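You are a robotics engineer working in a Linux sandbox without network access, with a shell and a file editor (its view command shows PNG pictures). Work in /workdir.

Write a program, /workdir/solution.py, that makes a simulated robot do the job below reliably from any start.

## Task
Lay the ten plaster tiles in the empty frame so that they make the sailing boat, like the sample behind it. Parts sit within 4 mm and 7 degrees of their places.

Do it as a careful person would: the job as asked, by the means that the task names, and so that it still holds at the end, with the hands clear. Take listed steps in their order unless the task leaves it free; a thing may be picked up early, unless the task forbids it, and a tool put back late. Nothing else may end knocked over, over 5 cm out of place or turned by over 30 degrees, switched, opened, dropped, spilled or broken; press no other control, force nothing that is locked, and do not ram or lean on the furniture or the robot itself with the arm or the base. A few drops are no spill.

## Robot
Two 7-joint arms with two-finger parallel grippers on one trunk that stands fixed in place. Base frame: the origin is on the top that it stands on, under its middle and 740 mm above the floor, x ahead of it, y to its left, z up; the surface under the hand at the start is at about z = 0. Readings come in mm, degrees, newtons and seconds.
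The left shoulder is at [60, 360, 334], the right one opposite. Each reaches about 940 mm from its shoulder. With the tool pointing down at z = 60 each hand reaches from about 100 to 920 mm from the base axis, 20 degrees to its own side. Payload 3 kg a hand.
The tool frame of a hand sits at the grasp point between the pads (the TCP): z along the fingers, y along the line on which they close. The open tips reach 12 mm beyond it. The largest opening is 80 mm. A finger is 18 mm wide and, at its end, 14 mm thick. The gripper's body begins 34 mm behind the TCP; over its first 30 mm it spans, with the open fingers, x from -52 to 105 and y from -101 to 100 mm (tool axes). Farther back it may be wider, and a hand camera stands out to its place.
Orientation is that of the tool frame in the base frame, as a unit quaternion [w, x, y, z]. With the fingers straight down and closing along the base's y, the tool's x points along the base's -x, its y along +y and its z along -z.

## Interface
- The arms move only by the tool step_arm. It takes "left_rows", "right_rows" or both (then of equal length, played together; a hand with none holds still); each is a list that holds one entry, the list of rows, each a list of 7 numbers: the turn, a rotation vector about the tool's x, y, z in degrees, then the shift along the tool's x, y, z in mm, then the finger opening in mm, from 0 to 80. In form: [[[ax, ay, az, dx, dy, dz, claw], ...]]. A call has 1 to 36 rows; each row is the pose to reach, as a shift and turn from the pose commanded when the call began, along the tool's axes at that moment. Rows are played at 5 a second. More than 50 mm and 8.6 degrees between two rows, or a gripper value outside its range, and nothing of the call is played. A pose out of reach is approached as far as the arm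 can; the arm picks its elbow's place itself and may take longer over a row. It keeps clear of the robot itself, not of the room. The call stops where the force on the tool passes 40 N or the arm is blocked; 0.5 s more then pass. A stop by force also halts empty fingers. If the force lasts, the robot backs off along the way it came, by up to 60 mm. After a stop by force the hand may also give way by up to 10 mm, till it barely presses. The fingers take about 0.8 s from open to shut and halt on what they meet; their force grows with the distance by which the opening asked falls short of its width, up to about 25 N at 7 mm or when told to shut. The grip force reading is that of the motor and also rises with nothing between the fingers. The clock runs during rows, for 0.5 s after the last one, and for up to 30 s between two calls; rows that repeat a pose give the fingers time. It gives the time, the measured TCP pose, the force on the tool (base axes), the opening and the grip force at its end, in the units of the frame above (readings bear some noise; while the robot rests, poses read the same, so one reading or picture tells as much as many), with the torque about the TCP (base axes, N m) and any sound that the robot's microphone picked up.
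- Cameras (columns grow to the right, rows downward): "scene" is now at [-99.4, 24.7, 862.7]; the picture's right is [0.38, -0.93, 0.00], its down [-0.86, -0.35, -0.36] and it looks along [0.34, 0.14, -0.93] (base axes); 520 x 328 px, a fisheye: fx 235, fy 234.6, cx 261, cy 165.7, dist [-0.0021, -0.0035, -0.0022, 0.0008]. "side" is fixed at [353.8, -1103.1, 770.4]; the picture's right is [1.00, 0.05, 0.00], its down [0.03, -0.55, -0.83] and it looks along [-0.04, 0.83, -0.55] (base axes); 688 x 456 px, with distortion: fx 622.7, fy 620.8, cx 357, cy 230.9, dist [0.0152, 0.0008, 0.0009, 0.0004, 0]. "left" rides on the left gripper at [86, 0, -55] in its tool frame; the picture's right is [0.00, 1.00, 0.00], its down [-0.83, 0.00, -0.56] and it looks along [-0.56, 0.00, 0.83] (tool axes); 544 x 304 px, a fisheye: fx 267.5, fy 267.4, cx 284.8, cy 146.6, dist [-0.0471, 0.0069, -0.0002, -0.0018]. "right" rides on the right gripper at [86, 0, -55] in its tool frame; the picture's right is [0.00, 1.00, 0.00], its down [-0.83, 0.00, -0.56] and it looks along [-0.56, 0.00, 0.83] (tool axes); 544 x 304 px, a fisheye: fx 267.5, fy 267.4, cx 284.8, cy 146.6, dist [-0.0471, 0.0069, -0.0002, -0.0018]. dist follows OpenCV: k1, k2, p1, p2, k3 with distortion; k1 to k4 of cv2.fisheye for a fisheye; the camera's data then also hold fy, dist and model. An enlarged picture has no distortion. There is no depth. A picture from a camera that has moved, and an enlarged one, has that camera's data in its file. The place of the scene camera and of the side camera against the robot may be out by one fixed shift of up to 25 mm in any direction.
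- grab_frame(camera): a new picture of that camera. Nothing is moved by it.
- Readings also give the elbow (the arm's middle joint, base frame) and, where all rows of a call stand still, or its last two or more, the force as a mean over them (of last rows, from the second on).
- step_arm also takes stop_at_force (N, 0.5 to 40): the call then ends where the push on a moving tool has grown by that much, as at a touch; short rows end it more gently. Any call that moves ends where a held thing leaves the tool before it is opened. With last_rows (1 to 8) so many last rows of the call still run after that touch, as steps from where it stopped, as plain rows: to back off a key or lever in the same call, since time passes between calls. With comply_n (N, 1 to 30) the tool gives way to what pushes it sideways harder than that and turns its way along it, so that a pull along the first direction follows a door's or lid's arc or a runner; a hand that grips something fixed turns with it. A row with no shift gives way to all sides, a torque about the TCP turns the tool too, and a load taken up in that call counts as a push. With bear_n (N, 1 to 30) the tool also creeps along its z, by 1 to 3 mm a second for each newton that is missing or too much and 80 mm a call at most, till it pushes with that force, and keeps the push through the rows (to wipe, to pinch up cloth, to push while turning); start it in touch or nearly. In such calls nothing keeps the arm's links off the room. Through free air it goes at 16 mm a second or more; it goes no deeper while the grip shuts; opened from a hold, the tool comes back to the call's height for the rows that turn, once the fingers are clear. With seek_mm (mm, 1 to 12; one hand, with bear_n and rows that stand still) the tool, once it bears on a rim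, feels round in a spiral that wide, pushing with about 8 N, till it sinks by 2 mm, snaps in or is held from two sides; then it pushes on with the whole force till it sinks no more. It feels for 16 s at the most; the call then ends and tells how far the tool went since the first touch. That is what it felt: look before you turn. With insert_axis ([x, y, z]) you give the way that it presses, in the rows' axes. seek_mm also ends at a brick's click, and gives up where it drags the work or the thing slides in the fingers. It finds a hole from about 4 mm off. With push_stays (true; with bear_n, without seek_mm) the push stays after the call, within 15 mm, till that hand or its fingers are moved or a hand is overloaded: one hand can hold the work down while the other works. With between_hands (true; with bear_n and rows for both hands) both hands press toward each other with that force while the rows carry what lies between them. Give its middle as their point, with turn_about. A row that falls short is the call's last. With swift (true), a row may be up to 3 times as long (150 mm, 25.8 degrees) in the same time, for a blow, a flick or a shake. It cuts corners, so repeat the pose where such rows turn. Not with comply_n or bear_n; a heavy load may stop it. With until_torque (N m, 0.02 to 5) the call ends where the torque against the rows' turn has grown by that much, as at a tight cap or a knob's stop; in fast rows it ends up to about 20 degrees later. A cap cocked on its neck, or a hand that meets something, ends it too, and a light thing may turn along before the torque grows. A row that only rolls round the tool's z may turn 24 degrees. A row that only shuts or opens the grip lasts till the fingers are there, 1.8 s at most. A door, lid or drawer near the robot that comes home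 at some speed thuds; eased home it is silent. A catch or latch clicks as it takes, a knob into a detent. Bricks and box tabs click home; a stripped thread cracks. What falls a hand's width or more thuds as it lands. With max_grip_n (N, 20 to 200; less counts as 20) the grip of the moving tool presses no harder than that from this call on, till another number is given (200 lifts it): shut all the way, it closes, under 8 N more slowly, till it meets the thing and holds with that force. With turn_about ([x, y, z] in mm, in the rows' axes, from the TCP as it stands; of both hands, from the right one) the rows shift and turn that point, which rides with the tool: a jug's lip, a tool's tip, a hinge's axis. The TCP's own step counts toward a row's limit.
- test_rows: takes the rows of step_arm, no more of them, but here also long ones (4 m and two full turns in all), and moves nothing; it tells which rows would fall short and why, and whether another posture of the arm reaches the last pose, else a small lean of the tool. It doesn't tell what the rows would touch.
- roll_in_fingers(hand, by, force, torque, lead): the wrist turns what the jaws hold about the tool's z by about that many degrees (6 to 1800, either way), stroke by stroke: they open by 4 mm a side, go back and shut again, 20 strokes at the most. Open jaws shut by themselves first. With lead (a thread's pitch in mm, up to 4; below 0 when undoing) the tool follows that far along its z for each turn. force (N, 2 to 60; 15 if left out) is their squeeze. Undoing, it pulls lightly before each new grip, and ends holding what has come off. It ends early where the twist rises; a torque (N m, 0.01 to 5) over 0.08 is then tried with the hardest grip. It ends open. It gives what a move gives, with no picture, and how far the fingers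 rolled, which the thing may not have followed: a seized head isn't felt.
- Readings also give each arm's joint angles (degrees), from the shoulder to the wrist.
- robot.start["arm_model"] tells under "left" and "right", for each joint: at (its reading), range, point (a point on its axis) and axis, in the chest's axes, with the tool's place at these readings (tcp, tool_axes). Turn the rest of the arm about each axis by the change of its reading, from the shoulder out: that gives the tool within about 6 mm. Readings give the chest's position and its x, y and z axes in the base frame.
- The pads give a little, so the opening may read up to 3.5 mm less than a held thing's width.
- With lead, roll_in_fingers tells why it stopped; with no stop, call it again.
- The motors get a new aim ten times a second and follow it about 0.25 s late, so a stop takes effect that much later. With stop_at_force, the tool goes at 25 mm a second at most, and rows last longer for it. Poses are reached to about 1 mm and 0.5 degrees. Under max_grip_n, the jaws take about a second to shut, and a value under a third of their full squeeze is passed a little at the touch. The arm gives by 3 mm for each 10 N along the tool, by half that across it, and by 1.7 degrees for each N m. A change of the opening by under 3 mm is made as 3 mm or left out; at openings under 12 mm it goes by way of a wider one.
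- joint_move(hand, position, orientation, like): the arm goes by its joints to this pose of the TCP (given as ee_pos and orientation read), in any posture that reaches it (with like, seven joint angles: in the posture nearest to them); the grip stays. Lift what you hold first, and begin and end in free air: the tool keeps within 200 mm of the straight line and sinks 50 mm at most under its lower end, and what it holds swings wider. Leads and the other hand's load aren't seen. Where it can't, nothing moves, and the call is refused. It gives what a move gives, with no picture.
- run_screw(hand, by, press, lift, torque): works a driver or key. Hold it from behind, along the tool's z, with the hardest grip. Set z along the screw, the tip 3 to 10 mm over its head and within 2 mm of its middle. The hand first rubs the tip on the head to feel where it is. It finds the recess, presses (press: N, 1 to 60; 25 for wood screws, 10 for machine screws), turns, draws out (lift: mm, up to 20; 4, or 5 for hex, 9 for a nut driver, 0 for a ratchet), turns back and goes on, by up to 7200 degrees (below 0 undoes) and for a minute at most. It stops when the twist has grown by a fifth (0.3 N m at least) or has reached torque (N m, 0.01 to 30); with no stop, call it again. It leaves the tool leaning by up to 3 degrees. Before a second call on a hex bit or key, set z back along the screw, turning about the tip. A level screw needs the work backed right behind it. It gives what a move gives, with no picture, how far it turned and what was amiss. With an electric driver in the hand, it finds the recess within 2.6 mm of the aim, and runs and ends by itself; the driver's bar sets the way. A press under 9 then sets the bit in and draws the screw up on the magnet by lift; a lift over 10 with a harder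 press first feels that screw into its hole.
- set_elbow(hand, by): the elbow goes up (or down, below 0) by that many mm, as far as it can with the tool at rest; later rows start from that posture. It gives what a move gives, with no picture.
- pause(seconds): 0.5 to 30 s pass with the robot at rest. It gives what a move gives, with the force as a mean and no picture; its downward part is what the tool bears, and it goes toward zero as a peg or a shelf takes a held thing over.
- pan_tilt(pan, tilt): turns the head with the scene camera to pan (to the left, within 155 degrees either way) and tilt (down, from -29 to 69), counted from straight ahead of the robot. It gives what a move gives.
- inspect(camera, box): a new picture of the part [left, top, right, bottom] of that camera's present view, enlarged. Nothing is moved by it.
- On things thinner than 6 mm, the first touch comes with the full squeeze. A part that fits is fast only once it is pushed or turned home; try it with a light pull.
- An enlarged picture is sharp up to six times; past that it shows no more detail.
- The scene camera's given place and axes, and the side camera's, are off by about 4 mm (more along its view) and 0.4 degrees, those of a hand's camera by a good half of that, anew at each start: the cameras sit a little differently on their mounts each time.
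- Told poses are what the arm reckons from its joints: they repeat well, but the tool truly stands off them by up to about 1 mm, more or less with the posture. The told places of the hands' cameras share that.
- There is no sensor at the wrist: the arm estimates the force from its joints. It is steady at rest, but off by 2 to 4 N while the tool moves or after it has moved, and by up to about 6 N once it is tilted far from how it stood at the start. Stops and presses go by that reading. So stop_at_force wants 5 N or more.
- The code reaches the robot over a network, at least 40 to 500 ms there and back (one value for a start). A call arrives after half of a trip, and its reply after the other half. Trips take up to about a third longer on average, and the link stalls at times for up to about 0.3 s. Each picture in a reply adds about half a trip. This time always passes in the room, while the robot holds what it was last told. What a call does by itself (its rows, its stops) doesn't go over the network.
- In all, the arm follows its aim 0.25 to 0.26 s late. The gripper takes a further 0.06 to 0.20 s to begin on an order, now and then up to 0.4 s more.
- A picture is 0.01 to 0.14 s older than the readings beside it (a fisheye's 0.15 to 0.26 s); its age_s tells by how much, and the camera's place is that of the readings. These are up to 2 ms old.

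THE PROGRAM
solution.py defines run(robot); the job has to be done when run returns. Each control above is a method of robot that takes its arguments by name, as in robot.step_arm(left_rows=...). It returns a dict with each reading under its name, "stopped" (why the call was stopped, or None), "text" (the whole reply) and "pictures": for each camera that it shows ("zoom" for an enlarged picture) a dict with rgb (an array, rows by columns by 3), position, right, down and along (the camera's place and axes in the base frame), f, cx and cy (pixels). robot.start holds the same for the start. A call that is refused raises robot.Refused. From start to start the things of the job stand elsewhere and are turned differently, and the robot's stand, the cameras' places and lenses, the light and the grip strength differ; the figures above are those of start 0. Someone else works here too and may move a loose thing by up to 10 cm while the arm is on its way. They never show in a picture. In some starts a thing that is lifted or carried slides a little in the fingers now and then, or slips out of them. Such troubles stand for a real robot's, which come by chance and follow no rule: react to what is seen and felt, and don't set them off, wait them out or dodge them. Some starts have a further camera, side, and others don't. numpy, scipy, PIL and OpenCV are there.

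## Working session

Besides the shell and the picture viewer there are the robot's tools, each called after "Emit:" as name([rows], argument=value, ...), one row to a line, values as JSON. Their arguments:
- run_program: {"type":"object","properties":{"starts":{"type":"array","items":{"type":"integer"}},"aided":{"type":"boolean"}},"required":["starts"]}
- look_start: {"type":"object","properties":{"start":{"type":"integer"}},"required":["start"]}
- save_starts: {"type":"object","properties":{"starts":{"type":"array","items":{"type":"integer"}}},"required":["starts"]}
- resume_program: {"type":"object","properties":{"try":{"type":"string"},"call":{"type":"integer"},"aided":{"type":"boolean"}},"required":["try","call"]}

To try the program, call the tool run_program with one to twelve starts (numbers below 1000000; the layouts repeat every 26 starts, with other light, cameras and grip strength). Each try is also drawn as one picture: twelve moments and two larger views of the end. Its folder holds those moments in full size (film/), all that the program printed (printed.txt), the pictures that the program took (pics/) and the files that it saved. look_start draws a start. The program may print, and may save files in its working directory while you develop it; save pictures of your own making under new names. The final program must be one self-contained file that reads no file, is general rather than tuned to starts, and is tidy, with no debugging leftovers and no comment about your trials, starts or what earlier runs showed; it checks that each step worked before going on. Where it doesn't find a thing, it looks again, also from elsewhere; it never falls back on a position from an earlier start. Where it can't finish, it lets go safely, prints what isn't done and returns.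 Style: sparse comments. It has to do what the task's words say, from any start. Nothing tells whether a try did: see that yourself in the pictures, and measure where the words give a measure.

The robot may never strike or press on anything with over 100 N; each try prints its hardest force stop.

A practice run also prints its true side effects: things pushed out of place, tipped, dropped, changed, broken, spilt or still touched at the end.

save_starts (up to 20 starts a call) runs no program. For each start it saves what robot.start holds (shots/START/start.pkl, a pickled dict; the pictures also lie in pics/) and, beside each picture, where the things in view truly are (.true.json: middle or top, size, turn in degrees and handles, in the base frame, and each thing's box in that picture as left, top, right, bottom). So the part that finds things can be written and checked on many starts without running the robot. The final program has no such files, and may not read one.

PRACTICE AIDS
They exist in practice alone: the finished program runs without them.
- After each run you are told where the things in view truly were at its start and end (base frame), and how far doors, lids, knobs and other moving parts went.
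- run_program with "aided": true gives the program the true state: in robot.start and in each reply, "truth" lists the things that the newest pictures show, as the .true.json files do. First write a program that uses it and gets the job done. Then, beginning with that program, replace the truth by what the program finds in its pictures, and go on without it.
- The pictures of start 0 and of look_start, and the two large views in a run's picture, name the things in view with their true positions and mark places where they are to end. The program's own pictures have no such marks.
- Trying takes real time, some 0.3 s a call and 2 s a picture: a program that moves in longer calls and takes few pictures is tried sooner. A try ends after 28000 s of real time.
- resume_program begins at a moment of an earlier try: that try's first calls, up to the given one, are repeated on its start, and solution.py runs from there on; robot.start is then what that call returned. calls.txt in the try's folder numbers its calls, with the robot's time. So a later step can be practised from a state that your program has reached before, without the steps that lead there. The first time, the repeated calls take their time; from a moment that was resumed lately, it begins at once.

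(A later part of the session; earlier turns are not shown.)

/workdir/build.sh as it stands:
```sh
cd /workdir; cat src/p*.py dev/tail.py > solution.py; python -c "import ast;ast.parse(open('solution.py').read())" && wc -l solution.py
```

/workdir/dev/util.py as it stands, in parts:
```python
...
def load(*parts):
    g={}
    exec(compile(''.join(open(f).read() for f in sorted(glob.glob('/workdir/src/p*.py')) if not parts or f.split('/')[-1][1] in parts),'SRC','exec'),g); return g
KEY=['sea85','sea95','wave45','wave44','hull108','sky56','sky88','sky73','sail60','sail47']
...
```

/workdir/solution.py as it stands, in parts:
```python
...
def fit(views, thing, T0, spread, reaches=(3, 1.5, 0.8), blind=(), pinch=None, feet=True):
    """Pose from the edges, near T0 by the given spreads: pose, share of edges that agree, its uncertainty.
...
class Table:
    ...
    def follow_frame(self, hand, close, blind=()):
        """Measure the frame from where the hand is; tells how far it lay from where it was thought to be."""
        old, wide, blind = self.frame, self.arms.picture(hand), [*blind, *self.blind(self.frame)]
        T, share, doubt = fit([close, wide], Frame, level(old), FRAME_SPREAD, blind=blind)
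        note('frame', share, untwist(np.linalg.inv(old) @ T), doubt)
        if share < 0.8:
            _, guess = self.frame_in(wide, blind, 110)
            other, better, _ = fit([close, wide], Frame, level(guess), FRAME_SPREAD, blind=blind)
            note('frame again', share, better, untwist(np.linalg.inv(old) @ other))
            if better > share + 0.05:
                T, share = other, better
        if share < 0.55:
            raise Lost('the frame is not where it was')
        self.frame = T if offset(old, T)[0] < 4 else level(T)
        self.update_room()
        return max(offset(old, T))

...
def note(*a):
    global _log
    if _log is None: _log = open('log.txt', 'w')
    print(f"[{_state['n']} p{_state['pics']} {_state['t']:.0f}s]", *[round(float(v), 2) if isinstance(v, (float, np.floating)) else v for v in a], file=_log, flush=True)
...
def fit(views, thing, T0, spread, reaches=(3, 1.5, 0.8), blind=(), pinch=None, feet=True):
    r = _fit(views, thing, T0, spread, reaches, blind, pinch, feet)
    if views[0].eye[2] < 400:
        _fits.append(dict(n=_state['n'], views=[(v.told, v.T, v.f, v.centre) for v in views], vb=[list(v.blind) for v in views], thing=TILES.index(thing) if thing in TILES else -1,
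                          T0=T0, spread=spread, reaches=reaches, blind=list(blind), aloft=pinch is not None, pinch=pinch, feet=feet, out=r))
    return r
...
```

```bash
cd /workdir; cat src/p5_job.py
```

```text
# ---------------------------------------------------------------- the job

# Outer tiles first, so that each finds an open side.
ORDER = [TILES[i] for i in (0, 1, 2, 5, 6, 3, 7, 4, 9, 8)]
GRIPPED, SLID = (1.5, 3, 0.3, 0.3, 0.3, 5), (0.4, 0.7, 2.5, 0.5, 4, 1.5)


def hover(T):
    return level(T, max(LIFT, T[2, 3] + 30 + 50 * np.sin(np.radians(tilt_of(T)))))


class Job:
    def __init__(self, robot):
        self.arms = Arms(robot)
        self.table, self.room = Table(self.arms), self.arms.room
        self.hand = self.tile = self.grip = None
        self.held = self.gripped = self.origin = self.width = None
        self.failed = Counter()

    # Choosing how to move a tile.

    def stances(self, tile, T, grips):
        """The hands and grips that can take a tile at this pose or set it down there, each with its awkwardness."""
        found = {}
        for hand, grip in product(HANDS, grips):
            planner = Planner(self.room, hand, grip.load)
            strain = planner.ease(T @ grip.T) if self.failed[tile, hand, grip] < 2 else np.inf
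            if strain < np.inf:
                strain += planner.ease(hover(T) @ grip.T)
            if strain < np.inf:
                found[hand, grip] = (strain / 2 + grip.flaw + 2 * self.failed[tile, hand, grip]
                                     + max(0, 2.5 - self.crowding(tile, grip, T)))
        return found

    def crowding(self, tile, grip, T):
        """How far the fingers stay from what stands higher than their tips."""
        fingers, tips = grip.fingers(T, 2.5), T[2, 3] + SLAB
        things = [outline_at(at, other.knob if at[2, 3] + SLAB < tips + 1 else other.outline)
                  for other, at in self.table.places().items() if other is not tile and at[2, 3] + RELIEF > tips]
        if tips < RIM:
            things.append(outline_at(self.table.frame, FRAME_OUT))
        return min((gap_between(fingers, thing) for thing in things), default=99)

    def carries(self, tile, offers, tries=8):
        """The best of the offers (awkwardness, hand, grip, target) for which there is a way."""
        found = []
        for strain, hand, grip, target in sorted(offers, key=lambda m: m[0])[:tries]:
            A, B = hover(self.table.loose[tile]) @ grip.T, hover(target) @ grip.T
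            cost, stops = Planner(self.room, hand, grip.load).route(A, B)
            if stops is not None:
                found.append((strain + cost / 200 + 0.7 * (hand != self.hand), hand, grip, stops[0], target))
            if len(found) == 2:
                break
        return min(found, key=lambda m: m[0])[1:] if found else None

    def home_stances(self, tile):
        """How the tile can be laid; a leaning hand serves only where an upright one has too little room."""
        home = self.table.frame @ tile.home
        for grips in (firm_grips(tile), fetching_grips(tile)):
            found = self.stances(tile, home, [grip for grip in grips if grip.holds and self.crowding(tile, grip, home) > -1.5])
            if min(found.values(), default=np.inf) < 6:
                break
        return dict(sorted(found.items(), key=lambda m: m[1])[:20])

    def ways_home(self, tile, T, places):
        home, picks = self.table.frame @ tile.home, self.stances(tile, T, {grip for _, grip in places})
        return [(picks[way] + places[way] - way[1].flaw, *way, home) for way in places if way in picks]

    def ways_aside(self, tile, xy, picks, places):
        offers = []
        for turn in (0, 45, -45, 90, -90):
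            spot = flat(*xy, yaw_of(self.table.loose[tile]) + turn)
            onward = min((m[0] for m in self.ways_home(tile, spot, places)), default=np.inf) + abs(turn) / 90
            offers += [(strain + onward + Planner(self.room, hand, grip.load).ease(spot @ grip.T), hand, grip, spot)
                       for (hand, grip), strain in picks if onward < np.inf]
        return [offer for offer in offers if offer[0] < np.inf]

    def free_spots(self, tile, near):
        others = [outline_at(T, other.outline) for other, T in self.table.loose.items() if other is not tile]
        others.append(outline_at(self.table.frame, FRAME_OUT))
        spots = np.array(list(product(range(190, 471, 35), range(-315, 316, 35))), float)
        spots = spots[np.min([outside(poly, spots) for poly in others], 0) > max(tile.size, 45) + 12]
        spots = spots[self.room.distance(at_height(spots, 60)) > 110]
        return spots[np.argsort(np.linalg.norm(spots - near[:2, 3], axis=1) + 0.8 * np.abs(spots[:, 1]))]

    def plan(self, tile):
        """Hand, grip, posture and target for the tile's next move: home, or a spot from where it can go home."""
        self.table.update_room(tile)
        T = self.table.loose[tile]
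        blocked = any(self.table.on_frame(other, at) and offset(at, self.table.frame @ tile.home)[0] < tile.size + other.size
                      for other, at in self.table.loose.items() if other is not tile)
        places = self.home_stances(tile)
        way = None if blocked else self.carries(tile, self.ways_home(tile, T, places))
        if way or blocked and not self.table.on_frame(tile, T):
            return way
        picks = sorted(self.stances(tile, T, fetching_grips(tile)).items(), key=lambda m: m[1])
        for some in (picks[:4], picks[4:32:4]):
            for xy in self.free_spots(tile, T)[:36:3] if some else ():
                way = self.carries(tile, self.ways_aside(tile, xy, some, places), 4)
                if way:
                    return way

    def seats(self):
        """Where on the frame the tile has most room to go down, and where it then leaves most room for the rest."""
        tile, laid = self.tile, self.table.laid
        shifts = np.array(list(product(np.arange(-4, 4.1, 0.2), repeat=2)))
        outline, far = outline_at(tile.home, tile.outline), np.linalg.norm(shifts, axis=1)
        gaps = [-outside(FRAME_IN, outline + shifts[:, None]).max(1)]
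        gaps += [gap_between(outline, outline_at(T, other.outline), shifts) for other, T in laid.items()]
        room = np.min(gaps, 0)
        wanted = sum(np.exp(-gap_between(outline, outline_at(other.home, other.outline), shifts).clip(0) / 1.5)
                     for other in TILES if other is not tile and other not in laid)
        seat = shifts[np.argmin(wanted + 0.03 * far ** 2 + 5 * np.maximum(0, 0.3 - room) + np.maximum(0, far - 1.8))]
        entry = shifts[np.argmax(np.minimum(room, 3) - 0.08 * np.linalg.norm(shifts - seat, axis=1))]
        note('seats', entry, seat, room[np.abs(shifts - entry).sum(1).argmin()], room[np.abs(shifts - seat).sum(1).argmin()])
        return entry, seat

    # Moving a tile.

    def lying(self):
        return self.arms.at(self.hand) @ self.held

    def shift(self, *poses, **options):
        """Short moves of the held tile."""
        reached = self.arms.step(self.hand, *[T @ np.linalg.inv(self.held) for T in poses], **options)
        self.check_grip()
        return reached

    def check_grip(self):
        if self.arms.gap(self.hand) < self.width - 6:
            place, self.held = level(self.lying()), None
            raise Lost(f'the {self.tile.name} slipped out', place)

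    def pick(self):
        arms, hand, tile, grip = self.arms, self.hand, self.tile, self.grip
        T = self.origin = self.table.loose[tile]
        G = T @ grip.T
        opening = grip.width + 5 + 2 * np.clip(self.crowding(tile, grip, T), 0.5, 8.5)
        if not arms.step(hand, raised(G, hover(T)[2, 3] - T[2, 3] - 8), T @ pose((0, 0, 15)) @ grip.T, opening=opening):
            raise Trouble('the hand did not get to the tile')
        # The fingers come close before the last bit, so that they pass over the slab's edge.
        arms.step(hand, raised(G, 2.5), pace=5, stop_at_force=8)
        if offset(G, arms.at(hand))[0] > 5:
            raise Trouble('the fingers met something')
        arms.step(hand, opening=min(opening, grip.width + 5))
        arms.step(hand, G, pace=1.5, stop_at_force=8)
        arms.jaws(hand, 0)
        self.width = arms.gap(hand)
        note('grip', self.width, grip.width, untwist(np.linalg.inv(G) @ arms.at(hand)), arms.now[hand + '_contact_force'])
        if not grip.least - 7 < self.width < grip.width + 5:
            raise Trouble('the fingers did not close on the relief')
        view, blind, guesses = arms.close_up(hand, around(T, tile.size + 8)), self.table.blind(T, tile), [T]
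        if not grip.holds or abs(self.width - grip.width) > 4:
            chart = Chart(view, T[:2, 3] - 100, T[:2, 3] + 100, 1.0, blind)
            guesses += [guess for _, guess in chart.match(tile, T[:2, 3], yaw_of(T), 9, 80, T[2, 3])]
        found = [fit([view], tile, guess, GRIPPED, (3, 1.5, 0.8), blind, grip.pinch) for guess in guesses]
        seen, share, doubt = max(found, key=lambda m: m[1])
        note('gripped', share, untwist(np.linalg.inv(T @ grip.pinch) @ seen @ grip.pinch), doubt, len(found))
        seen = seen if share > 0.5 else T
        self.held = self.gripped = np.linalg.inv(arms.at(hand)) @ seen
        del self.table.loose[tile]
        self.shift(raised(seen, 16), raised(hover(seen), 1), pace=15)

    def sight(self):
        """Measure how the tile sits in the fingers now; it may have slid down and tipped. Tells whether it can be laid."""
        arms, hand, pinch = self.arms, self.hand, self.grip.pinch
        self.check_grip()
        T, found = arms.at(hand) @ self.gripped, []
        view = arms.close_up(hand, around(T, self.tile.size + 10))
        for turn, drop, tip in product((0, -7, 7), (0, 3, 6, 9), (0, -6, 6, -13, 13)):
            guess = raised(T @ pinch @ twist(np.array([0, 0, 0, 0, tip, turn])) @ np.linalg.inv(pinch), -drop)
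            seen, share, _ = fit([view], self.tile, guess, SLID, (2.5, 1.5, 0.8), pinch=pinch)
            slid = np.abs(untwist(np.linalg.inv(T @ pinch) @ seen @ pinch)[[2, 4, 5]])
            found.append((share - slid @ (0.008, 0.004, 0.007), 0.52 if (slid < (1.5, 2.5, 3)).all() else 0.7, seen))
            if found[0][0] > 0.88:
                break
        score, needed, seen = max(found, key=lambda m: m[0])
        note('held', score, needed, untwist(np.linalg.inv(T @ pinch) @ seen @ pinch), 'h0', found[0][0])
        if score > needed:
            self.held = np.linalg.inv(arms.at(hand)) @ seen
        return view, score > needed and tilt_of(np.linalg.inv(T) @ seen) < 8

    def carry_to(self, T):
        self.table.update_room()
        load = carry(self.held, at_height(self.tile.outline, 0))
        try:
            self.arms.travel(self.hand, hover(T) @ np.linalg.inv(self.held), load=load)
        finally:
            self.shift(rest=2)

    def release(self):
        arms, hand = self.arms, self.hand
        arms.jaws(hand, self.width + 6)
        self.held = None
        arms.step(hand, raised(arms.aim[hand], 14), pace=7, rest=0)
        arms.rise(hand, 85, opening=80)

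    def set_down(self, spot):
        self.carry_to(spot)
        self.sight()
        self.shift(raised(spot, LIFT - 5), raised(spot, 42))
        self.shift(raised(spot, -0.3), pace=5, stop_at_force=8)
        if self.lying()[2, 3] > 9:
            self.shift(hover(spot))
            raise NoWay('the spot is taken')
        self.table.loose[self.tile] = spot
        self.release()

    def insert(self):
        table, tile = self.table, self.tile

        def above(xy, z):
            return table.frame @ pose((*xy, z)) @ tile.home

        def measure():
            view, seen = self.sight()
            moved = table.follow_frame(self.hand, view, tile.solids(self.lying()))
            if not seen:
                raise Trouble('the tile is not seen in the fingers')
            return moved

        for _ in range(3):
            self.carry_to(table.frame @ tile.home)
            if measure() < 4:
                break
        else:
            raise Lost('the frame is not seen steadily')
        entry, seat = self.seats()
        for aside in ((0, 0), (0, 0), (1.2, 0), (-1.2, 0)):
            self.shift(above(entry, 30), above(entry, 18), pace=12, rest=2)
            if measure() > 4:
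                self.shift(hover(self.lying()))
                raise Lost('the frame has moved')
            way = entry + rot(2, self.grip.yaw)[:2, :2] @ aside
            self.shift(above(way, 17), above(way, 1.5), pace=4, stop_at_force=9)
            depth = (np.linalg.inv(above(way, 0)) @ self.lying())[2, 3]
            note('down', depth, untwist(np.linalg.inv(above(way, 0)) @ self.lying()), self.arms.now[self.hand + '_contact_force'])
            if depth < 6:
                self.shift(above(seat, max(1.2, depth - 1)), above(seat, max(0.4, depth - 2.5)), pace=1.5)
                note('seated', untwist(np.linalg.inv(above(seat, 0)) @ self.lying()), self.arms.now[self.hand + '_contact_force'])
                table.laid[tile] = pose((*seat, 0)) @ tile.home
                return self.release()
            if depth > SLAB + 2:
                break
        self.shift(hover(self.lying()))
        raise Blocked(f'the {tile.name} does not go in', table.frame)

    def move(self, posture, target):
        arms, table, hand, tile = self.arms, self.table, self.hand, self.tile
        arms.travel(hand, hover(table.loose[tile]) @ self.grip.T, posture)
        arms.step(hand, opening=80)
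        if table.look_at(hand, tile) > 6:
            return
        self.pick()
        if target[2, 3] < FLOOR / 2:
            return self.set_down(level(target @ self.grip.T @ self.held))
        self.insert()
        view = table.from_frame(hand, arms.close_up(hand, around(table.frame, 140)))
        if tile not in table.check([view], list(table.laid), 0.75):
            table.inspect([tile])

    def roll(self, tile):
        """Roll a tile that stands on its edge or lies on its face over its far edge, with the shut fingers."""
        arms, T, ways = self.arms, self.table.loose.pop(tile), []
        longest = np.linalg.norm(np.roll(tile.outline, -1, 0) - tile.outline, axis=1).argmax()
        x, y = T[:2, 2] if tilt_of(T) > 45 else -T[:2, :2] @ normals(tile.outline)[longest]
        front = flat(*carry(T, tile.middle)[:2], np.degrees(np.arctan2(y, x)), carry(T, (0, 0, SLAB))[2] + 2)
        P = np.vstack(tile.corners(np.linalg.inv(front) @ T))
        near, far = (RELIEF - SLAB / 2, -SLAB / 2) if tilt_of(T) > 45 else (P[:, 0].max(), P[:, 0].min())
        for hand, yaw, lean in product(HANDS, range(0, 360, 45), (0, -25, 25)):
            start = front @ tool(near + 7 + np.abs(rot(2, yaw)[0, :2]) @ (PAD, FINGER), 0, TIP, yaw, lean)
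            strain = sum(Planner(self.room, hand).ease(raised(start, z)) for z in (0, 70))
            ways.append((strain + abs(lean) / 5 + yaw % 90 / 15 + yaw % 180 / 45, hand, start))
        _, hand, start = min(ways, key=lambda m: m[0])
        note('roll', hand, key_of(np.linalg.inv(front) @ start), front[:3, 3])
        arms.travel(hand, raised(start, 70))
        arms.jaws(hand, 0)
        arms.step(hand, start, pace=5, stop_at_force=8)
        # The fingers follow the arc of the touched point, a little ahead of it so that they keep their hold.
        spoke = np.array([near - far, 0, -P[:, 2].min()])
        arc = (rot(1, np.arange(0, -71, -14)) @ spoke - spoke) * (1.4, 0, 1) + (-9, 0, 0.5)
        arms.step(hand, *[pose(front[:3, :3] @ by) @ arms.aim[hand] for by in arc], pace=5, stop_at_force=8)
        arms.rise(hand, 110)
        raise Lost(f'the {tile.name} did not lie face up', level(front))

    def urgency(self, tile):
        """Overturned tiles come first unless they won't roll, then those astray on the frame, from the top down."""
        T = self.table.loose[tile]
        return overturned(T) * (1 if self.failed[tile] < 3 else -1), T[2, 3] + self.table.on_frame(tile, T)

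    def advance(self):
        loose = self.table.loose
        for tile in sorted((tile for tile in ORDER if tile in loose), key=self.urgency, reverse=True):
            if overturned(loose[tile]):
                self.failed[tile] += 1
                return self.roll(tile)
            way = self.plan(tile)
            if way:
                self.tile, (self.hand, self.grip, posture, target) = tile, way
                note('plan', tile.name, self.hand, self.grip.yaw, key_of(self.grip.T)[4], posture, target[:3, 3])
                try:
                    return self.move(posture, target)
                except Trouble as trouble:
                    self.failed[tile, self.hand, self.grip] += type(trouble) is not Lost
                    raise
            note('no plan', tile.name)
        self.failed.clear()
        loose.clear()
        raise Trouble('no tile can be taken')

    def free_hands(self):
        """Set down what is held and bring the hands up."""
        arms, table = self.arms, self.table
        if self.held is not None:
            self.shift(rest=3)
            self.shift(hover(self.lying()) if self.lying()[2, 3] < LIFT - 8 else self.lying())
            spots = [flat(*xy, yaw_of(T)) for xy in self.free_spots(self.tile, self.lying())[:6] for T in (self.lying(), self.origin)]
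            for spot in [level(self.origin)] * (not table.on_frame(self.tile, self.origin, 15)) + spots:
                try:
                    return self.set_down(spot)
                except NoWay:
                    continue
            place = level(self.lying())
            self.shift(place, pace=5, stop_at_force=8)
            self.release()
            raise Lost(f'the {self.tile.name} was put down where it was', place)
        for hand in HANDS:
            if arms.at(hand)[2, 3] < 65:
                arms.jaws(hand, arms.gap(hand) + 6)
                arms.rise(hand, 85)

    def work(self):
        """Move tiles until all are seen to sit right; tells whether that came about."""
        table, troubles, lost, surveyed = self.table, Counter(), None, False
        for _ in range(60):
            try:
                self.free_hands()
                if not surveyed:
                    table.survey()
                    surveyed = True
                if isinstance(lost, Blocked):
                    table.inspect(TILES)
                if lost and lost.place is None:
                    table.find_frame(table.scene_views())
                if table.missing() and (lost or not table.loose or not self.tile):
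                    table.search(lost and lost.place)
                lost = None
                if table.loose:
                    self.advance()
                elif table.missing():
                    raise Trouble('a tile is not in sight')
                else:
                    table.inspect(TILES)
                    return True
            except Exception as trouble:
                note('TROUBLE', trouble, '' if isinstance(trouble, Trouble) else _tb.format_exc())
                print(f'Setback: {trouble}.')
                lost = trouble if isinstance(trouble, Lost) else lost
                troubles[str(trouble)] += 1
                if troubles[str(trouble)] == 8:
                    break
        return False

    def finish(self):
        for _ in range(3):
            try:
                self.free_hands()
                for hand in HANDS:
                    self.arms.park(hand)
                return
            except Exception as trouble:
                print(f'The hands are not yet back at the sides: {trouble}.')


def run(robot):
    job = Job(robot)
    done = job.work()
    job.finish()
    left = [tile.name for tile in TILES if tile not in job.table.laid]
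    print('All ten tiles are laid.' if done else 'Not laid: ' + ', '.join(left) + '.' if left else 'The last check is not done.')
```

```bash
cd /workdir; cp -r src src_bak_035; cat > mkfinal.py <<'EOF'
import ast, glob, re
src = '\n\n\n'.join(open(f).read().strip('\n') for f in sorted(glob.glob('src/p*.py'))) + '\n'
tree = ast.parse(src)
kill = set()
for n in ast.walk(tree):
    if isinstance(n, ast.Expr) and isinstance(n.value, ast.Call) and getattr(n.value.func, 'id', '') == 'note':
        kill |= set(range(n.lineno, n.end_lineno + 1))
out = ''.join(l for i, l in enumerate(src.splitlines(True), 1) if i not in kill)
out = out.replace("T, share, doubt = fit([close, wide]", "T, share, _ = fit([close, wide]")
out = out.replace("seen, share, doubt = max(found, key=lambda m: m[1])", "seen, share, _ = max(found, key=lambda m: m[1])")
out = re.sub(r'\n{4,}', '\n\n\n', out)
ast.parse(out)
assert 'note(' not in out and '_tb' not in out
open('solution.py', 'w').write(out)
print(len(out.splitlines()), 'lines')
EOF
python mkfinal.py; python -m pyflakes solution.py 2>&1 | head; python - <<'EOF'
import ast, re, builtins, symtable
s=open('/workdir/solution.py').read()
t=ast.parse(s)
# unused top-level names / methods
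names=set()
for n in ast.walk(t):
    if isinstance(n,(ast.FunctionDef,ast.ClassDef)): names.add(n.name)
for n in t.body:
    if isinstance(n,ast.Assign):
        for x in ast.walk(n.targets[0]):
            if isinstance(x,ast.Name): names.add(x.id)
    if isinstance(n,(ast.Import,ast.ImportFrom)):
        for a in n.names: names.add(a.asname or a.name)
for nm in sorted(names):
    if len(re.findall(r'\b'+re.escape(nm)+r'\b',s))<2: print('unused',nm)
# unused locals
for f in ast.walk(t):
    if isinstance(f,ast.FunctionDef):
        st={x.id for x in ast.walk(f) if isinstance(x,ast.Name) and isinstance(x.ctx,ast.Store)}|{a.arg for a in f.args.args}
        ld={x.id for x in ast.walk(f) if isinstance(x,ast.Name) and isinstance(x.ctx,ast.Load)}
        u=st-ld-{'_','self'}
        if u: print(f.name,u)
# undefined globals
top={x for x in names}
def walk(tab):
    for sy in tab.get_symbols():
        if sy.is_global() and sy.is_referenced() and sy.get_name() not in top and not hasattr(builtins,sy.get_name()): print('undef',tab.get_name(),sy.get_name())
    for c in tab.get_children(): walk(c)
walk(symtable.symtable(s,'x','exec'))
# attributes never read
st={x.attr for x in ast.walk(t) if isinstance(x,ast.Attribute) and isinstance(x.ctx,ast.Store)}
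ld={x.attr for x in ast.walk(t) if isinstance(x,ast.Attribute) and isinstance(x.ctx,ast.Load)}
print('attrs',st-ld)
print(max(map(len,s.splitlines())))
EOF
grep -n "#" solution.py
```

```text
1689 lines
python3.13: No module named pyflakes
undef top y
undef top z
undef top r
undef top i
attrs set()
134
16:# ---------------------------------------------------------------- poses and polygons
135:# A solid is a convex prism: pose, outline, and its two ends along z. ACROSS lays that z along x.
146:# ---------------------------------------------------------------- the parts
264:# ---------------------------------------------------------------- pictures
324:# Colours against the table top: red less green, blue less green, their spread, log brightness, its spread.
350:    # In shade, white looks like the table and peach like wood.
487:    # A side face that is only a few pixels wide blurs into the edge.
502:    # In the hand's shade a top may be darker than the side; the step then lies above the chamfer.
508:        rank[falls < 0] *= 0.4  # Beyond a dark joint, the light rises again at the neighbour.
596:# ---------------------------------------------------------------- the arms and their paths
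608:# The arm as balls: link, place on it, radius. Link 7 is the tool.
710:        # The elbow folds less far when the forearm's bulge faces the shoulder.
821:# ---------------------------------------------------------------- grips
847:        # A grip that doesn't hold turns the tile as the fingers close.
874:# ---------------------------------------------------------------- the robot
1029:# ---------------------------------------------------------------- what stands where
1164:        # A pose that is off by the rim's width fits most edges, too.
1320:# ---------------------------------------------------------------- the job
1322:# Outer tiles first, so that each finds an open side.
1339:    # Choosing how to move a tile.
1436:    # Moving a tile.
1459:        # The fingers come close before the last bit, so that they pass over the slab's edge.
1591:        # The fingers follow the arc of the touched point, a little ahead of it so that they keep their hold.
```

Emit:
run_program(starts=[131,132,133,134,135,136,137,138,139,140], aided=false)

```text
start 131: the program ran to its end; ended at 535 s after 412 calls; force stops 0; side effects: none; picture: runs/036_start131/film.png
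truly, at the start (base frame, mm): plaque frame middle [297.0, 67.0, 12.0], turned -100.0 degrees; sea tile middle [344.0, 409.0, 12.0], turned -84.0 degrees; sea tile middle [467.0, -140.0, 12.0], turned 92.0 degrees; wave tile middle [423.0, -232.0, 12.0], turned 142.0 degrees; wave tile middle [223.0, 402.0, 12.0], turned -27.0 degrees; hull tile middle [191.0, -132.0, 12.0], turned 116.0 degrees; sail tile middle [357.0, -108.0, 12.0], turned 47.0 degrees; sail tile middle [347.0, 291.0, 12.0], turned -145.0 degrees; sky tile middle [192.0, -247.0, 12.0], turned 54.0 degrees; sky tile middle [484.0, 365.0, 12.0], turned -102.0 degrees; sky tile middle [197.0, 234.0, 12.0], turned 178.0 degrees; sample plaque middle [548.0, 168.0, 93.0], turned -62.0 degrees; art brush middle [703.0, -375.0, 125.0], turned 5.0 degrees; art brush middle [710.0, -385.0, 126.0], turned 8.0 degrees; art brush middle [705.0, -402.0, 126.0], turned -41.0 degrees; art brush middle [695.0, -408.0, 126.0], turned -72.0 degrees
truly, at the end (base frame, mm): plaque frame middle [297.0, 67.0, 12.0], turned -100.0 degrees; sea tile middle [255.0, 115.0, 26.0], turned -100.0 degrees; sea tile middle [243.0, 39.0, 26.0], turned -100.0 degrees; wave tile middle [282.0, 132.0, 26.0], turned -99.0 degrees; wave tile middle [266.0, 9.0, 26.0], turned -100.0 degrees; hull tile middle [274.0, 69.0, 26.0], turned -101.0 degrees; sail tile middle [324.0, 84.0, 26.0], turned -100.0 degrees; sail tile middle [315.0, 29.0, 26.0], turned -100.0 degrees; sky tile middle [316.0, 119.0, 26.0], turned -100.0 degrees; sky tile middle [348.0, 98.0, 26.0], turned -100.0 degrees; sky tile middle [316.0, 15.0, 26.0], turned -100.0 degrees
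All ten tiles are laid.

start 132: the program ran to its end; ended at 651 s after 378 calls; force stops 0; side effects: none; picture: runs/036_start132/film.png
truly, at the start (base frame, mm): plaque frame middle [250.0, -32.0, 12.0], turned -15.0 degrees; sea tile middle [333.0, 288.0, 12.0], turned 70.0 degrees; sea tile middle [483.0, -264.0, 12.0], turned 122.0 degrees; wave tile middle [336.0, -346.0, 12.0], turned 149.0 degrees; wave tile middle [216.0, 278.0, 12.0], turned -105.0 degrees; hull tile middle [148.0, -229.0, 12.0], turned 106.0 degrees; sail tile middle [378.0, -218.0, 12.0], turned -2.0 degrees; sail tile middle [506.0, 94.0, 12.0], turned -144.0 degrees; sky tile middle [231.0, -258.0, 12.0], turned -55.0 degrees; sky tile middle [524.0, 297.0, 12.0], turned -116.0 degrees; sky tile middle [169.0, 141.0, 12.0], turned 0.0 degrees; art brush middle [703.0, -475.0, 125.0], turned 5.0 degrees; art brush middle [710.0, -485.0, 126.0], turned 8.0 degrees; art brush middle [695.0, -508.0, 126.0], turned -72.0 degrees; art brush middle [705.0, -502.0, 126.0], turned -41.0 degrees; sample plaque middle [551.0, -85.0, 93.0], turned -101.0 degrees
truly, at the end (base frame, mm): plaque frame middle [250.0, -32.0, 12.0], turned -15.0 degrees; sea tile middle [197.0, -70.0, 26.0], turned -15.0 degrees; sea tile middle [274.0, -88.0, 26.0], turned -15.0 degrees; wave tile middle [185.0, -41.0, 26.0], turned -15.0 degrees; wave tile middle [305.0, -67.0, 26.0], turned -15.0 degrees; hull tile middle [246.0, -54.0, 26.0], turned -14.0 degrees; sail tile middle [235.0, -2.0, 26.0], turned -14.0 degrees; sail tile middle [289.0, -16.0, 26.0], turned -14.0 degrees; sky tile middle [199.0, -9.0, 26.0], turned -14.0 degrees; sky tile middle [223.0, 22.0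, 26.0], turned -14.0 degrees; sky tile middle [303.0, -16.0, 26.0], turned -15.0 degrees
Setback: the tile is not seen in the fingers.
All ten tiles are laid.

start 133: the program ran to its end; ended at 548 s after 401 calls; force stops 0; side effects: none; picture: runs/036_start133/film.png
truly, at the start (base frame, mm): plaque frame middle [277.0, -44.0, 12.0], turned -100.0 degrees; sea tile middle [398.0, 349.0, 12.0], turned 96.0 degrees; sea tile middle [445.0, -254.0, 12.0], turned -111.0 degrees; wave tile middle [468.0, -357.0, 12.0], turned 131.0 degrees; wave tile middle [130.0, 250.0, 12.0], turned -120.0 degrees; hull tile middle [114.0, -211.0, 12.0], turned 118.0 degrees; sail tile middle [357.0, -215.0, 12.0], turned 84.0 degrees; sail tile middle [368.0, 130.0, 12.0], turned -159.0 degrees; sky tile middle [210.0, -290.0, 12.0], turned -58.0 degrees; sky tile middle [514.0, 258.0, 12.0], turned -71.0 degrees; sky tile middle [266.0, 167.0, 12.0], turned -9.0 degrees; art brush middle [703.0, -475.0, 125.0], turned 5.0 degrees; art brush middle [695.0, -508.0, 126.0], turned -72.0 degrees; art brush middle [710.0, -485.0, 126.0], turned 8.0 degrees; art brush middle [705.0, -502.0, 126.0], turned -41.0 degrees; tall glass middle [688.0, -489.0, 75.0], turned -90.0 degrees
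truly, at the end (base frame, mm): plaque frame middle [277.0, -44.0, 12.0], turned -100.0 degrees; sea tile middle [236.0, 6.0, 26.0], turned -100.0 degrees; sea tile middle [224.0, -71.0, 26.0], turned -100.0 degrees; wave tile middle [264.0, 21.0, 26.0], turned -100.0 degrees; wave tile middle [247.0, -101.0, 26.0], turned -100.0 degrees; hull tile middle [256.0, -42.0, 26.0], turned -101.0 degrees; sail tile middle [307.0, -26.0, 26.0], turned -100.0 degrees; sail tile middle [296.0, -81.0, 26.0], turned -100.0 degrees; sky tile middle [296.0, 9.0, 26.0], turned -100.0 degrees; sky tile middle [329.0, -13.0, 26.0], turned -100.0 degrees; sky tile middle [298.0, -95.0, 26.0], turned -100.0 degrees
All ten tiles are laid.

start 134: the program ran to its end; ended at 605 s after 396 calls; force stops 0; side effects: none; picture: runs/036_start134/film.png
truly, at the start (base frame, mm): plaque frame middle [301.0, 76.0, 12.0], turned -76.0 degrees; sea tile middle [182.0, 309.0, 12.0], turned 60.0 degrees; sea tile middle [390.0, -135.0, 12.0], turned -81.0 degrees; wave tile middle [275.0, -258.0, 12.0], turned 166.0 degrees; wave tile middle [374.0, 318.0, 12.0], turned -149.0 degrees; hull tile middle [134.0, -116.0, 12.0], turned 47.0 degrees; sail tile middle [311.0, -130.0, 12.0], turned 79.0 degrees; sail tile middle [468.0, 197.0, 12.0], turned -151.0 degrees; sky tile middle [175.0, -267.0, 12.0], turned 152.0 degrees; sky tile middle [459.0, 441.0, 12.0], turned -167.0 degrees; sky tile middle [288.0, 260.0, 12.0], turned 3.0 degrees; sample plaque middle [546.0, 4.0, 93.0], turned -97.0 degrees; art brush middle [703.0, -375.0, 125.0], turned 5.0 degrees; art brush middle [710.0, -385.0, 126.0], turned 8.0 degrees; art brush middle [695.0, -408.0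, 126.0], turned -72.0 degrees; art brush middle [705.0, -402.0, 126.0], turned -41.0 degrees
truly, at the end (base frame, mm): plaque frame middle [301.0, 79.0, 12.0], turned -76.0 degrees; sea tile middle [243.0, 106.0, 26.0], turned -76.0 degrees; sea tile middle [263.0, 32.0, 26.0], turned -76.0 degrees; wave tile middle [262.0, 132.0, 26.0], turned -75.0 degrees; wave tile middle [295.0, 14.0, 26.0], turned -76.0 degrees; hull tile middle [278.0, 73.0, 26.0], turned -76.0 degrees; sail tile middle [319.0, 106.0, 26.0], turned -76.0 degrees; sail tile middle [332.0, 52.0, 26.0], turned -76.0 degrees; sky tile middle [297.0, 135.0, 26.0], turned -75.0 degrees; sky tile middle [335.0, 129.0, 26.0], turned -76.0 degrees; sky tile middle [341.0, 39.0, 26.0], turned -76.0 degrees
All ten tiles are laid.

start 135: the program ran to its end; ended at 819 s after 551 calls; force stops 0; side effects: none; picture: runs/036_start135/film.png
truly, at the start (base frame, mm): plaque frame middle [272.0, -29.0, 12.0], turned 17.0 degrees; sea tile middle [308.0, 335.0, 12.0], turned 112.0 degrees; sea tile middle [442.0, -196.0, 12.0], turned -70.0 degrees; wave tile middle [300.0, -379.0, 12.0], turned 140.0 degrees; wave tile middle [158.0, 278.0, 12.0], turned -92.0 degrees; hull tile middle [152.0, -246.0, 12.0], turned 106.0 degrees; sail tile middle [298.0, -202.0, 12.0], turned 27.0 degrees; sail tile middle [408.0, 186.0, 12.0], turned -88.0 degrees; sky tile middle [223.0, -380.0, 12.0], turned 58.0 degrees; sky tile middle [409.0, 335.0, 12.0], turned -93.0 degrees; sky tile middle [188.0, 177.0, 12.0], turned 27.0 degrees; sample plaque middle [555.0, 114.0, 93.0], turned -71.0 degrees; art brush middle [703.0, -475.0, 125.0], turned 5.0 degrees; art brush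 middle [695.0, -508.0, 126.0], turned -72.0 degrees; paint box middle [690.0, 400.0, 8.0], turned -86.0 degrees; tall glass middle [688.0, -489.0, 75.0], turned -90.0 degrees
truly, at the end (base frame, mm): plaque frame middle [272.0, -29.0, 12.0], turned 17.0 degrees; sea tile middle [248.0, -89.0, 26.0], turned 17.0 degrees; sea tile middle [320.0, -65.0, 26.0], turned 17.0 degrees; wave tile middle [220.0, -71.0, 26.0], turned 17.0 degrees; wave tile middle [337.0, -31.0, 26.0], turned 17.0 degrees; hull tile middle [279.0, -51.0, 26.0], turned 17.0 degrees; sail tile middle [243.0, -13.0, 26.0], turned 17.0 degrees; sail tile middle [297.0, 2.0, 26.0], turned 17.0 degrees; sky tile middle [216.0, -38.0, 26.0], turned 17.0 degrees; sky tile middle [220.0, 2.0, 26.0], turned 17.0 degrees; sky tile middle [308.0, 12.0, 26.0], turned 18.0 degrees
Setback: the tile is not seen in the fingers.
Setback: the tile is not seen in the fingers.
Setback: the tile is not seen in the fingers.
Setback: the spot is taken.
Setback: the spot is taken.
All ten tiles are laid.

start 136: the program ran to its end; ended at 472 s after 365 calls; force stops 0; side effects: none; picture: runs/036_start136/film.png
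truly, at the start (base frame, mm): plaque frame middle [257.0, -21.0, 12.0], turned -143.0 degrees; sea tile middle [332.0, 327.0, 12.0], turned 70.0 degrees; sea tile middle [510.0, -208.0, 12.0], turned -65.0 degrees; wave tile middle [484.0, -305.0, 12.0], turned 127.0 degrees; wave tile middle [150.0, 200.0, 12.0], turned -78.0 degrees; hull tile middle [229.0, -222.0, 12.0], turned 93.0 degrees; sail tile middle [323.0, -205.0, 12.0], turned 73.0 degrees; sail tile middle [375.0, 192.0, 12.0], turned -161.0 degrees; sky tile middle [277.0, -361.0, 12.0], turned 6.0 degrees; sky tile middle [463.0, 267.0, 12.0], turned -101.0 degrees; sky tile middle [226.0, 204.0, 12.0], turned 11.0 degrees; art brush middle [703.0, -475.0, 125.0], turned 5.0 degrees; art brush middle [710.0, -485.0, 126.0], turned 8.0 degrees; art brush middle [695.0, -508.0, 126.0], turned -72.0 degrees; art brush middle [705.0, -502.0, 126.0], turned -41.0 degrees; sample plaque middle [568.0, 29.0, 93.0], turned -102.0 degrees
truly, at the end (base frame, mm): plaque frame middle [257.0, -21.0, 12.0], turned -143.0 degrees; sea tile middle [261.0, 43.0, 26.0], turned -143.0 degrees; sea tile middle [201.0, -3.0, 26.0], turned -143.0 degrees; wave tile middle [292.0, 35.0, 26.0], turned -144.0 degrees; wave tile middle [195.0, -41.0, 26.0], turned -143.0 degrees; hull tile middle [247.0, -4.0, 26.0], turned -144.0 degrees; sail tile middle [291.0, -29.0, 26.0], turned -143.0 degrees; sail tile middle [246.0, -61.0, 26.0], turned -143.0 degrees; sky tile middle [308.0, 4.0, 26.0], turned -144.0 degrees; sky tile middle [316.0, -34.0, 26.0], turned -143.0 degrees; sky tile middle [237.0, -72.0, 26.0], turned -144.0 degrees
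All ten tiles are laid.

start 137: the program ran to its end; ended at 622 s after 405 calls; force stops 0; side effects: none; picture: runs/036_start137/film.png
truly, at the start (base frame, mm): plaque frame middle [239.0, -95.0, 12.0], turned 172.0 degrees; sea tile middle [292.0, 263.0, 12.0], turned 94.0 degrees; sea tile middle [418.0, -241.0, 12.0], turned 80.0 degrees; wave tile middle [489.0, -311.0, 12.0], turned -40.0 degrees; wave tile middle [203.0, 220.0, 12.0], turned 64.0 degrees; hull tile middle [202.0, -291.0, 12.0], turned 70.0 degrees; sail tile middle [303.0, -291.0, 12.0], turned 74.0 degrees; sail tile middle [320.0, 158.0, 12.0], turned -167.0 degrees; sky tile middle [296.0, -418.0, 12.0], turned -50.0 degrees; sky tile middle [447.0, 280.0, 12.0], turned 142.0 degrees; sky tile middle [134.0, 62.0, 12.0], turned -4.0 degrees; sample plaque middle [522.0, -48.0, 93.0], turned -95.0 degrees; art brush middle [703.0, -525.0, 125.0], turned 5.0 degrees; art brush middle [695.0, -558.0, 126.0], turned -72.0 degrees; art brush middle [710.0, -535.0, 126.0], turned 8.0 degrees; art brush middle [705.0, -552.0, 126.0], turned -41.0 degrees
truly, at the end (base frame, mm): plaque frame middle [239.0, -95.0, 12.0], turned 172.0 degrees; sea tile middle [192.0, -138.0, 26.0], turned -8.0 degrees; sea tile middle [268.0, -148.0, 26.0], turned -8.0 degrees; wave tile middle [174.0, -110.0, 26.0], turned -8.0 degrees; wave tile middle [297.0, -123.0, 26.0], turned -8.0 degrees; hull tile middle [237.0, -117.0, 26.0], turned -8.0 degrees; sail tile middle [221.0, -67.0, 26.0], turned -8.0 degrees; sail tile middle [277.0, -76.0, 26.0], turned -9.0 degrees; sky tile middle [185.0, -77.0, 26.0], turned -8.0 degrees; sky tile middle [207.0, -44.0, 26.0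], turned -9.0 degrees; sky tile middle [290.0, -73.0, 26.0], turned -9.0 degrees
All ten tiles are laid.

start 138: the program ran to its end; ended at 485 s after 376 calls; force stops 0; side effects: none; picture: runs/036_start138/film.png
truly, at the start (base frame, mm): plaque frame middle [292.0, 78.0, 12.0], turned -16.0 degrees; sea tile middle [331.0, 388.0, 12.0], turned 92.0 degrees; sea tile middle [461.0, -98.0, 12.0], turned -81.0 degrees; wave tile middle [370.0, -211.0, 12.0], turned 124.0 degrees; wave tile middle [264.0, 463.0, 12.0], turned -145.0 degrees; hull tile middle [216.0, -166.0, 12.0], turned 80.0 degrees; sail tile middle [345.0, -85.0, 12.0], turned 57.0 degrees; sail tile middle [386.0, 296.0, 12.0], turned -92.0 degrees; sky tile middle [155.0, -262.0, 12.0], turned -1.0 degrees; sky tile middle [403.0, 433.0, 12.0], turned -86.0 degrees; sky tile middle [222.0, 273.0, 12.0], turned 4.0 degrees; sample plaque middle [598.0, 85.0, 93.0], turned -105.0 degrees; paint box middle [690.0, 500.0, 8.0], turned -86.0 degrees; art brush middle [703.0, -375.0, 125.0], turned 5.0 degrees; art brush middle [710.0, -385.0, 126.0], turned 8.0 degrees; art brush middle [705.0, -402.0, 126.0], turned -41.0 degrees
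truly, at the end (base frame, mm): plaque frame middle [292.0, 78.0, 12.0], turned -16.0 degrees; sea tile middle [239.0, 42.0, 26.0], turned -16.0 degrees; sea tile middle [314.0, 22.0, 26.0], turned -16.0 degrees; wave tile middle [226.0, 71.0, 26.0], turned -16.0 degrees; wave tile middle [345.0, 42.0, 26.0], turned -15.0 degrees; hull tile middle [287.0, 57.0, 26.0], turned -16.0 degrees; sail tile middle [278.0, 108.0, 26.0], turned -16.0 degrees; sail tile middle [330.0, 93.0, 26.0], turned -15.0 degrees; sky tile middle [241.0, 103.0, 26.0], turned -16.0 degrees; sky tile middle [266.0, 133.0, 26.0], turned -16.0 degrees; sky tile middle [345.0, 94.0, 26.0], turned -16.0 degrees
All ten tiles are laid.

start 139: the program ran to its end; ended at 652 s after 451 calls; force stops 0; side effects: none; picture: runs/036_start139/film.png
truly, at the start (base frame, mm): plaque frame middle [288.0, 188.0, 12.0], turned -76.0 degrees; sea tile middle [420.0, 509.0, 12.0], turned 67.0 degrees; sea tile middle [423.0, 59.0, 12.0], turned 90.0 degrees; wave tile middle [338.0, -189.0, 12.0], turned 128.0 degrees; wave tile middle [351.0, 564.0, 12.0], turned -89.0 degrees; hull tile middle [144.0, 30.0, 12.0], turned 86.0 degrees; sail tile middle [257.0, -53.0, 12.0], turned -103.0 degrees; sail tile middle [496.0, 318.0, 12.0], turned -173.0 degrees; sky tile middle [151.0, -178.0, 12.0], turned -6.0 degrees; sky tile middle [506.0, 460.0, 12.0], turned -112.0 degrees; sky tile middle [215.0, 392.0, 12.0], turned -28.0 degrees; sample plaque middle [547.0, 85.0, 93.0], turned -88.0 degrees; art brush middle [703.0, -275.0, 125.0], turned 5.0 degrees; art brush middle [710.0, -285.0, 126.0], turned 8.0 degrees; art brush middle [705.0, -302.0, 126.0], turned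 -41.0 degrees; art brush middle [695.0, -308.0, 126.0], turned -72.0 degrees
truly, at the end (base frame, mm): plaque frame middle [288.0, 188.0, 12.0], turned -76.0 degrees; sea tile middle [230.0, 215.0, 26.0], turned -76.0 degrees; sea tile middle [250.0, 140.0, 26.0], turned -76.0 degrees; wave tile middle [249.0, 241.0, 26.0], turned -76.0 degrees; wave tile middle [283.0, 123.0, 26.0], turned -76.0 degrees; hull tile middle [266.0, 181.0, 26.0], turned -76.0 degrees; sail tile middle [308.0, 215.0, 26.0], turned -77.0 degrees; sail tile middle [319.0, 162.0, 26.0], turned -76.0 degrees; sky tile middle [285.0, 243.0, 26.0], turned -76.0 degrees; sky tile middle [323.0, 237.0, 26.0], turned -76.0 degrees; sky tile middle [328.0, 148.0, 26.0], turned -76.0 degrees
Setback: the white-fish sea tile slipped out.
All ten tiles are laid.

start 140: the program ran to its end; ended at 484 s after 381 calls; force stops 0; side effects: none; picture: runs/036_start140/film.png
truly, at the start (base frame, mm): plaque frame middle [239.0, -75.0, 12.0], turned 180.0 degrees; sea tile middle [391.0, 294.0, 12.0], turned 63.0 degrees; sea tile middle [454.0, -304.0, 12.0], turned 68.0 degrees; wave tile middle [371.0, -414.0, 12.0], turned -94.0 degrees; wave tile middle [244.0, 272.0, 12.0], turned -176.0 degrees; hull tile middle [168.0, -258.0, 12.0], turned 98.0 degrees; sail tile middle [271.0, -224.0, 12.0], turned 70.0 degrees; sail tile middle [435.0, 12.0, 12.0], turned -104.0 degrees; sky tile middle [241.0, -403.0, 12.0], turned -37.0 degrees; sky tile middle [514.0, 135.0, 12.0], turned -100.0 degrees; sky tile middle [302.0, 120.0, 12.0], turned -13.0 degrees; sample plaque middle [588.0, -127.0, 93.0], turned -100.0 degrees; paint box middle [690.0, 350.0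, 8.0], turned -86.0 degrees; art brush middle [703.0, -525.0, 125.0], turned 5.0 degrees; art brush middle [695.0, -558.0, 126.0], turned -72.0 degrees; art brush middle [710.0, -535.0, 126.0], turned 8.0 degrees
truly, at the end (base frame, mm): plaque frame middle [240.0, -75.0, 12.0], turned 179.0 degrees; sea tile middle [282.0, -26.0, 26.0], turned 179.0 degrees; sea tile middle [205.0, -26.0, 26.0], turned 180.0 degrees; wave tile middle [301.0, -51.0, 26.0], turned 179.0 degrees; wave tile middle [178.0, -54.0, 26.0], turned 180.0 degrees; hull tile middle [239.0, -53.0, 26.0], turned 180.0 degrees; sail tile middle [261.0, -101.0, 26.0], turned 179.0 degrees; sail tile middle [207.0, -100.0, 26.0], turned 180.0 degrees; sky tile middle [295.0, -86.0, 26.0], turned 180.0 degrees; sky tile middle [280.0, -121.0, 26.0], turned 180.0 degrees; sky tile middle [193.0, -104.0, 26.0], turned 179.0 degrees
Setback: the fingers did not close on the relief.
All ten tiles are laid.
```

```bash
cd /workdir; ls runs/036_start137 runs/036_start137/film | head -50; ls shots | head -50; cat runs/036_start135/printed.txt | head; python - <<'EOF'
import json,glob
for d in sorted(glob.glob('shots/*'),key=lambda d:int(d.split('/')[-1]) if d.split('/')[-1].isdigit() else -1):
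    fr=sa=None
    for f in glob.glob(d+'/pics/*.true.json'):
        j=json.load(open(f))
        L=j if isinstance(j,list) else j.get('things',j)
        for t in L:
            if t['name']=='plaque frame': fr=t
            if t['name']=='sample plaque': sa=t
    g=lambda t: None if t is None else {k:v for k,v in t.items() if k in('middle','turn','turn_deg','turned')}
    print(d,g(fr),g(sa))
EOF
```

```text
runs/036_start137:
calls.txt
film
film.png
pics
printed.txt
solution.py

runs/036_start137/film:
00_0s.png
01_20s.png
02_46s.png
03_95s.png
04_118s.png
05_152s.png
06_189s.png
07_239s.png
08_296s.png
09_409s.png
10_509s.png
11_622s.png
0
1
10
11
12
13
14
15
16
17
18
19
2
20
21
22
23
24
25
3
4
5
6
7
8
9
Setback: the tile is not seen in the fingers.
Setback: the tile is not seen in the fingers.
Setback: the tile is not seen in the fingers.
Setback: the spot is taken.
Setback: the spot is taken.
All ten tiles are laid.
shots/0 {} {}
shots/1 {} {}
shots/2 {} {}
shots/3 {} {}
shots/4 {} {}
shots/5 {} {}
shots/6 {} {}
shots/7 {} {}
shots/8 {} {}
shots/9 {} {}
shots/10 {} {}
shots/11 {} {}
shots/12 {} None
shots/13 {} {}
shots/14 {} None
shots/15 {} {}
shots/16 {} {}
shots/17 {} {}
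shots/18 {} {}
shots/19 {} {}
shots/20 {} {}
shots/21 {} {}
shots/22 {} {}
shots/23 {} {}
shots/24 {} {}
shots/25 {} {}
```

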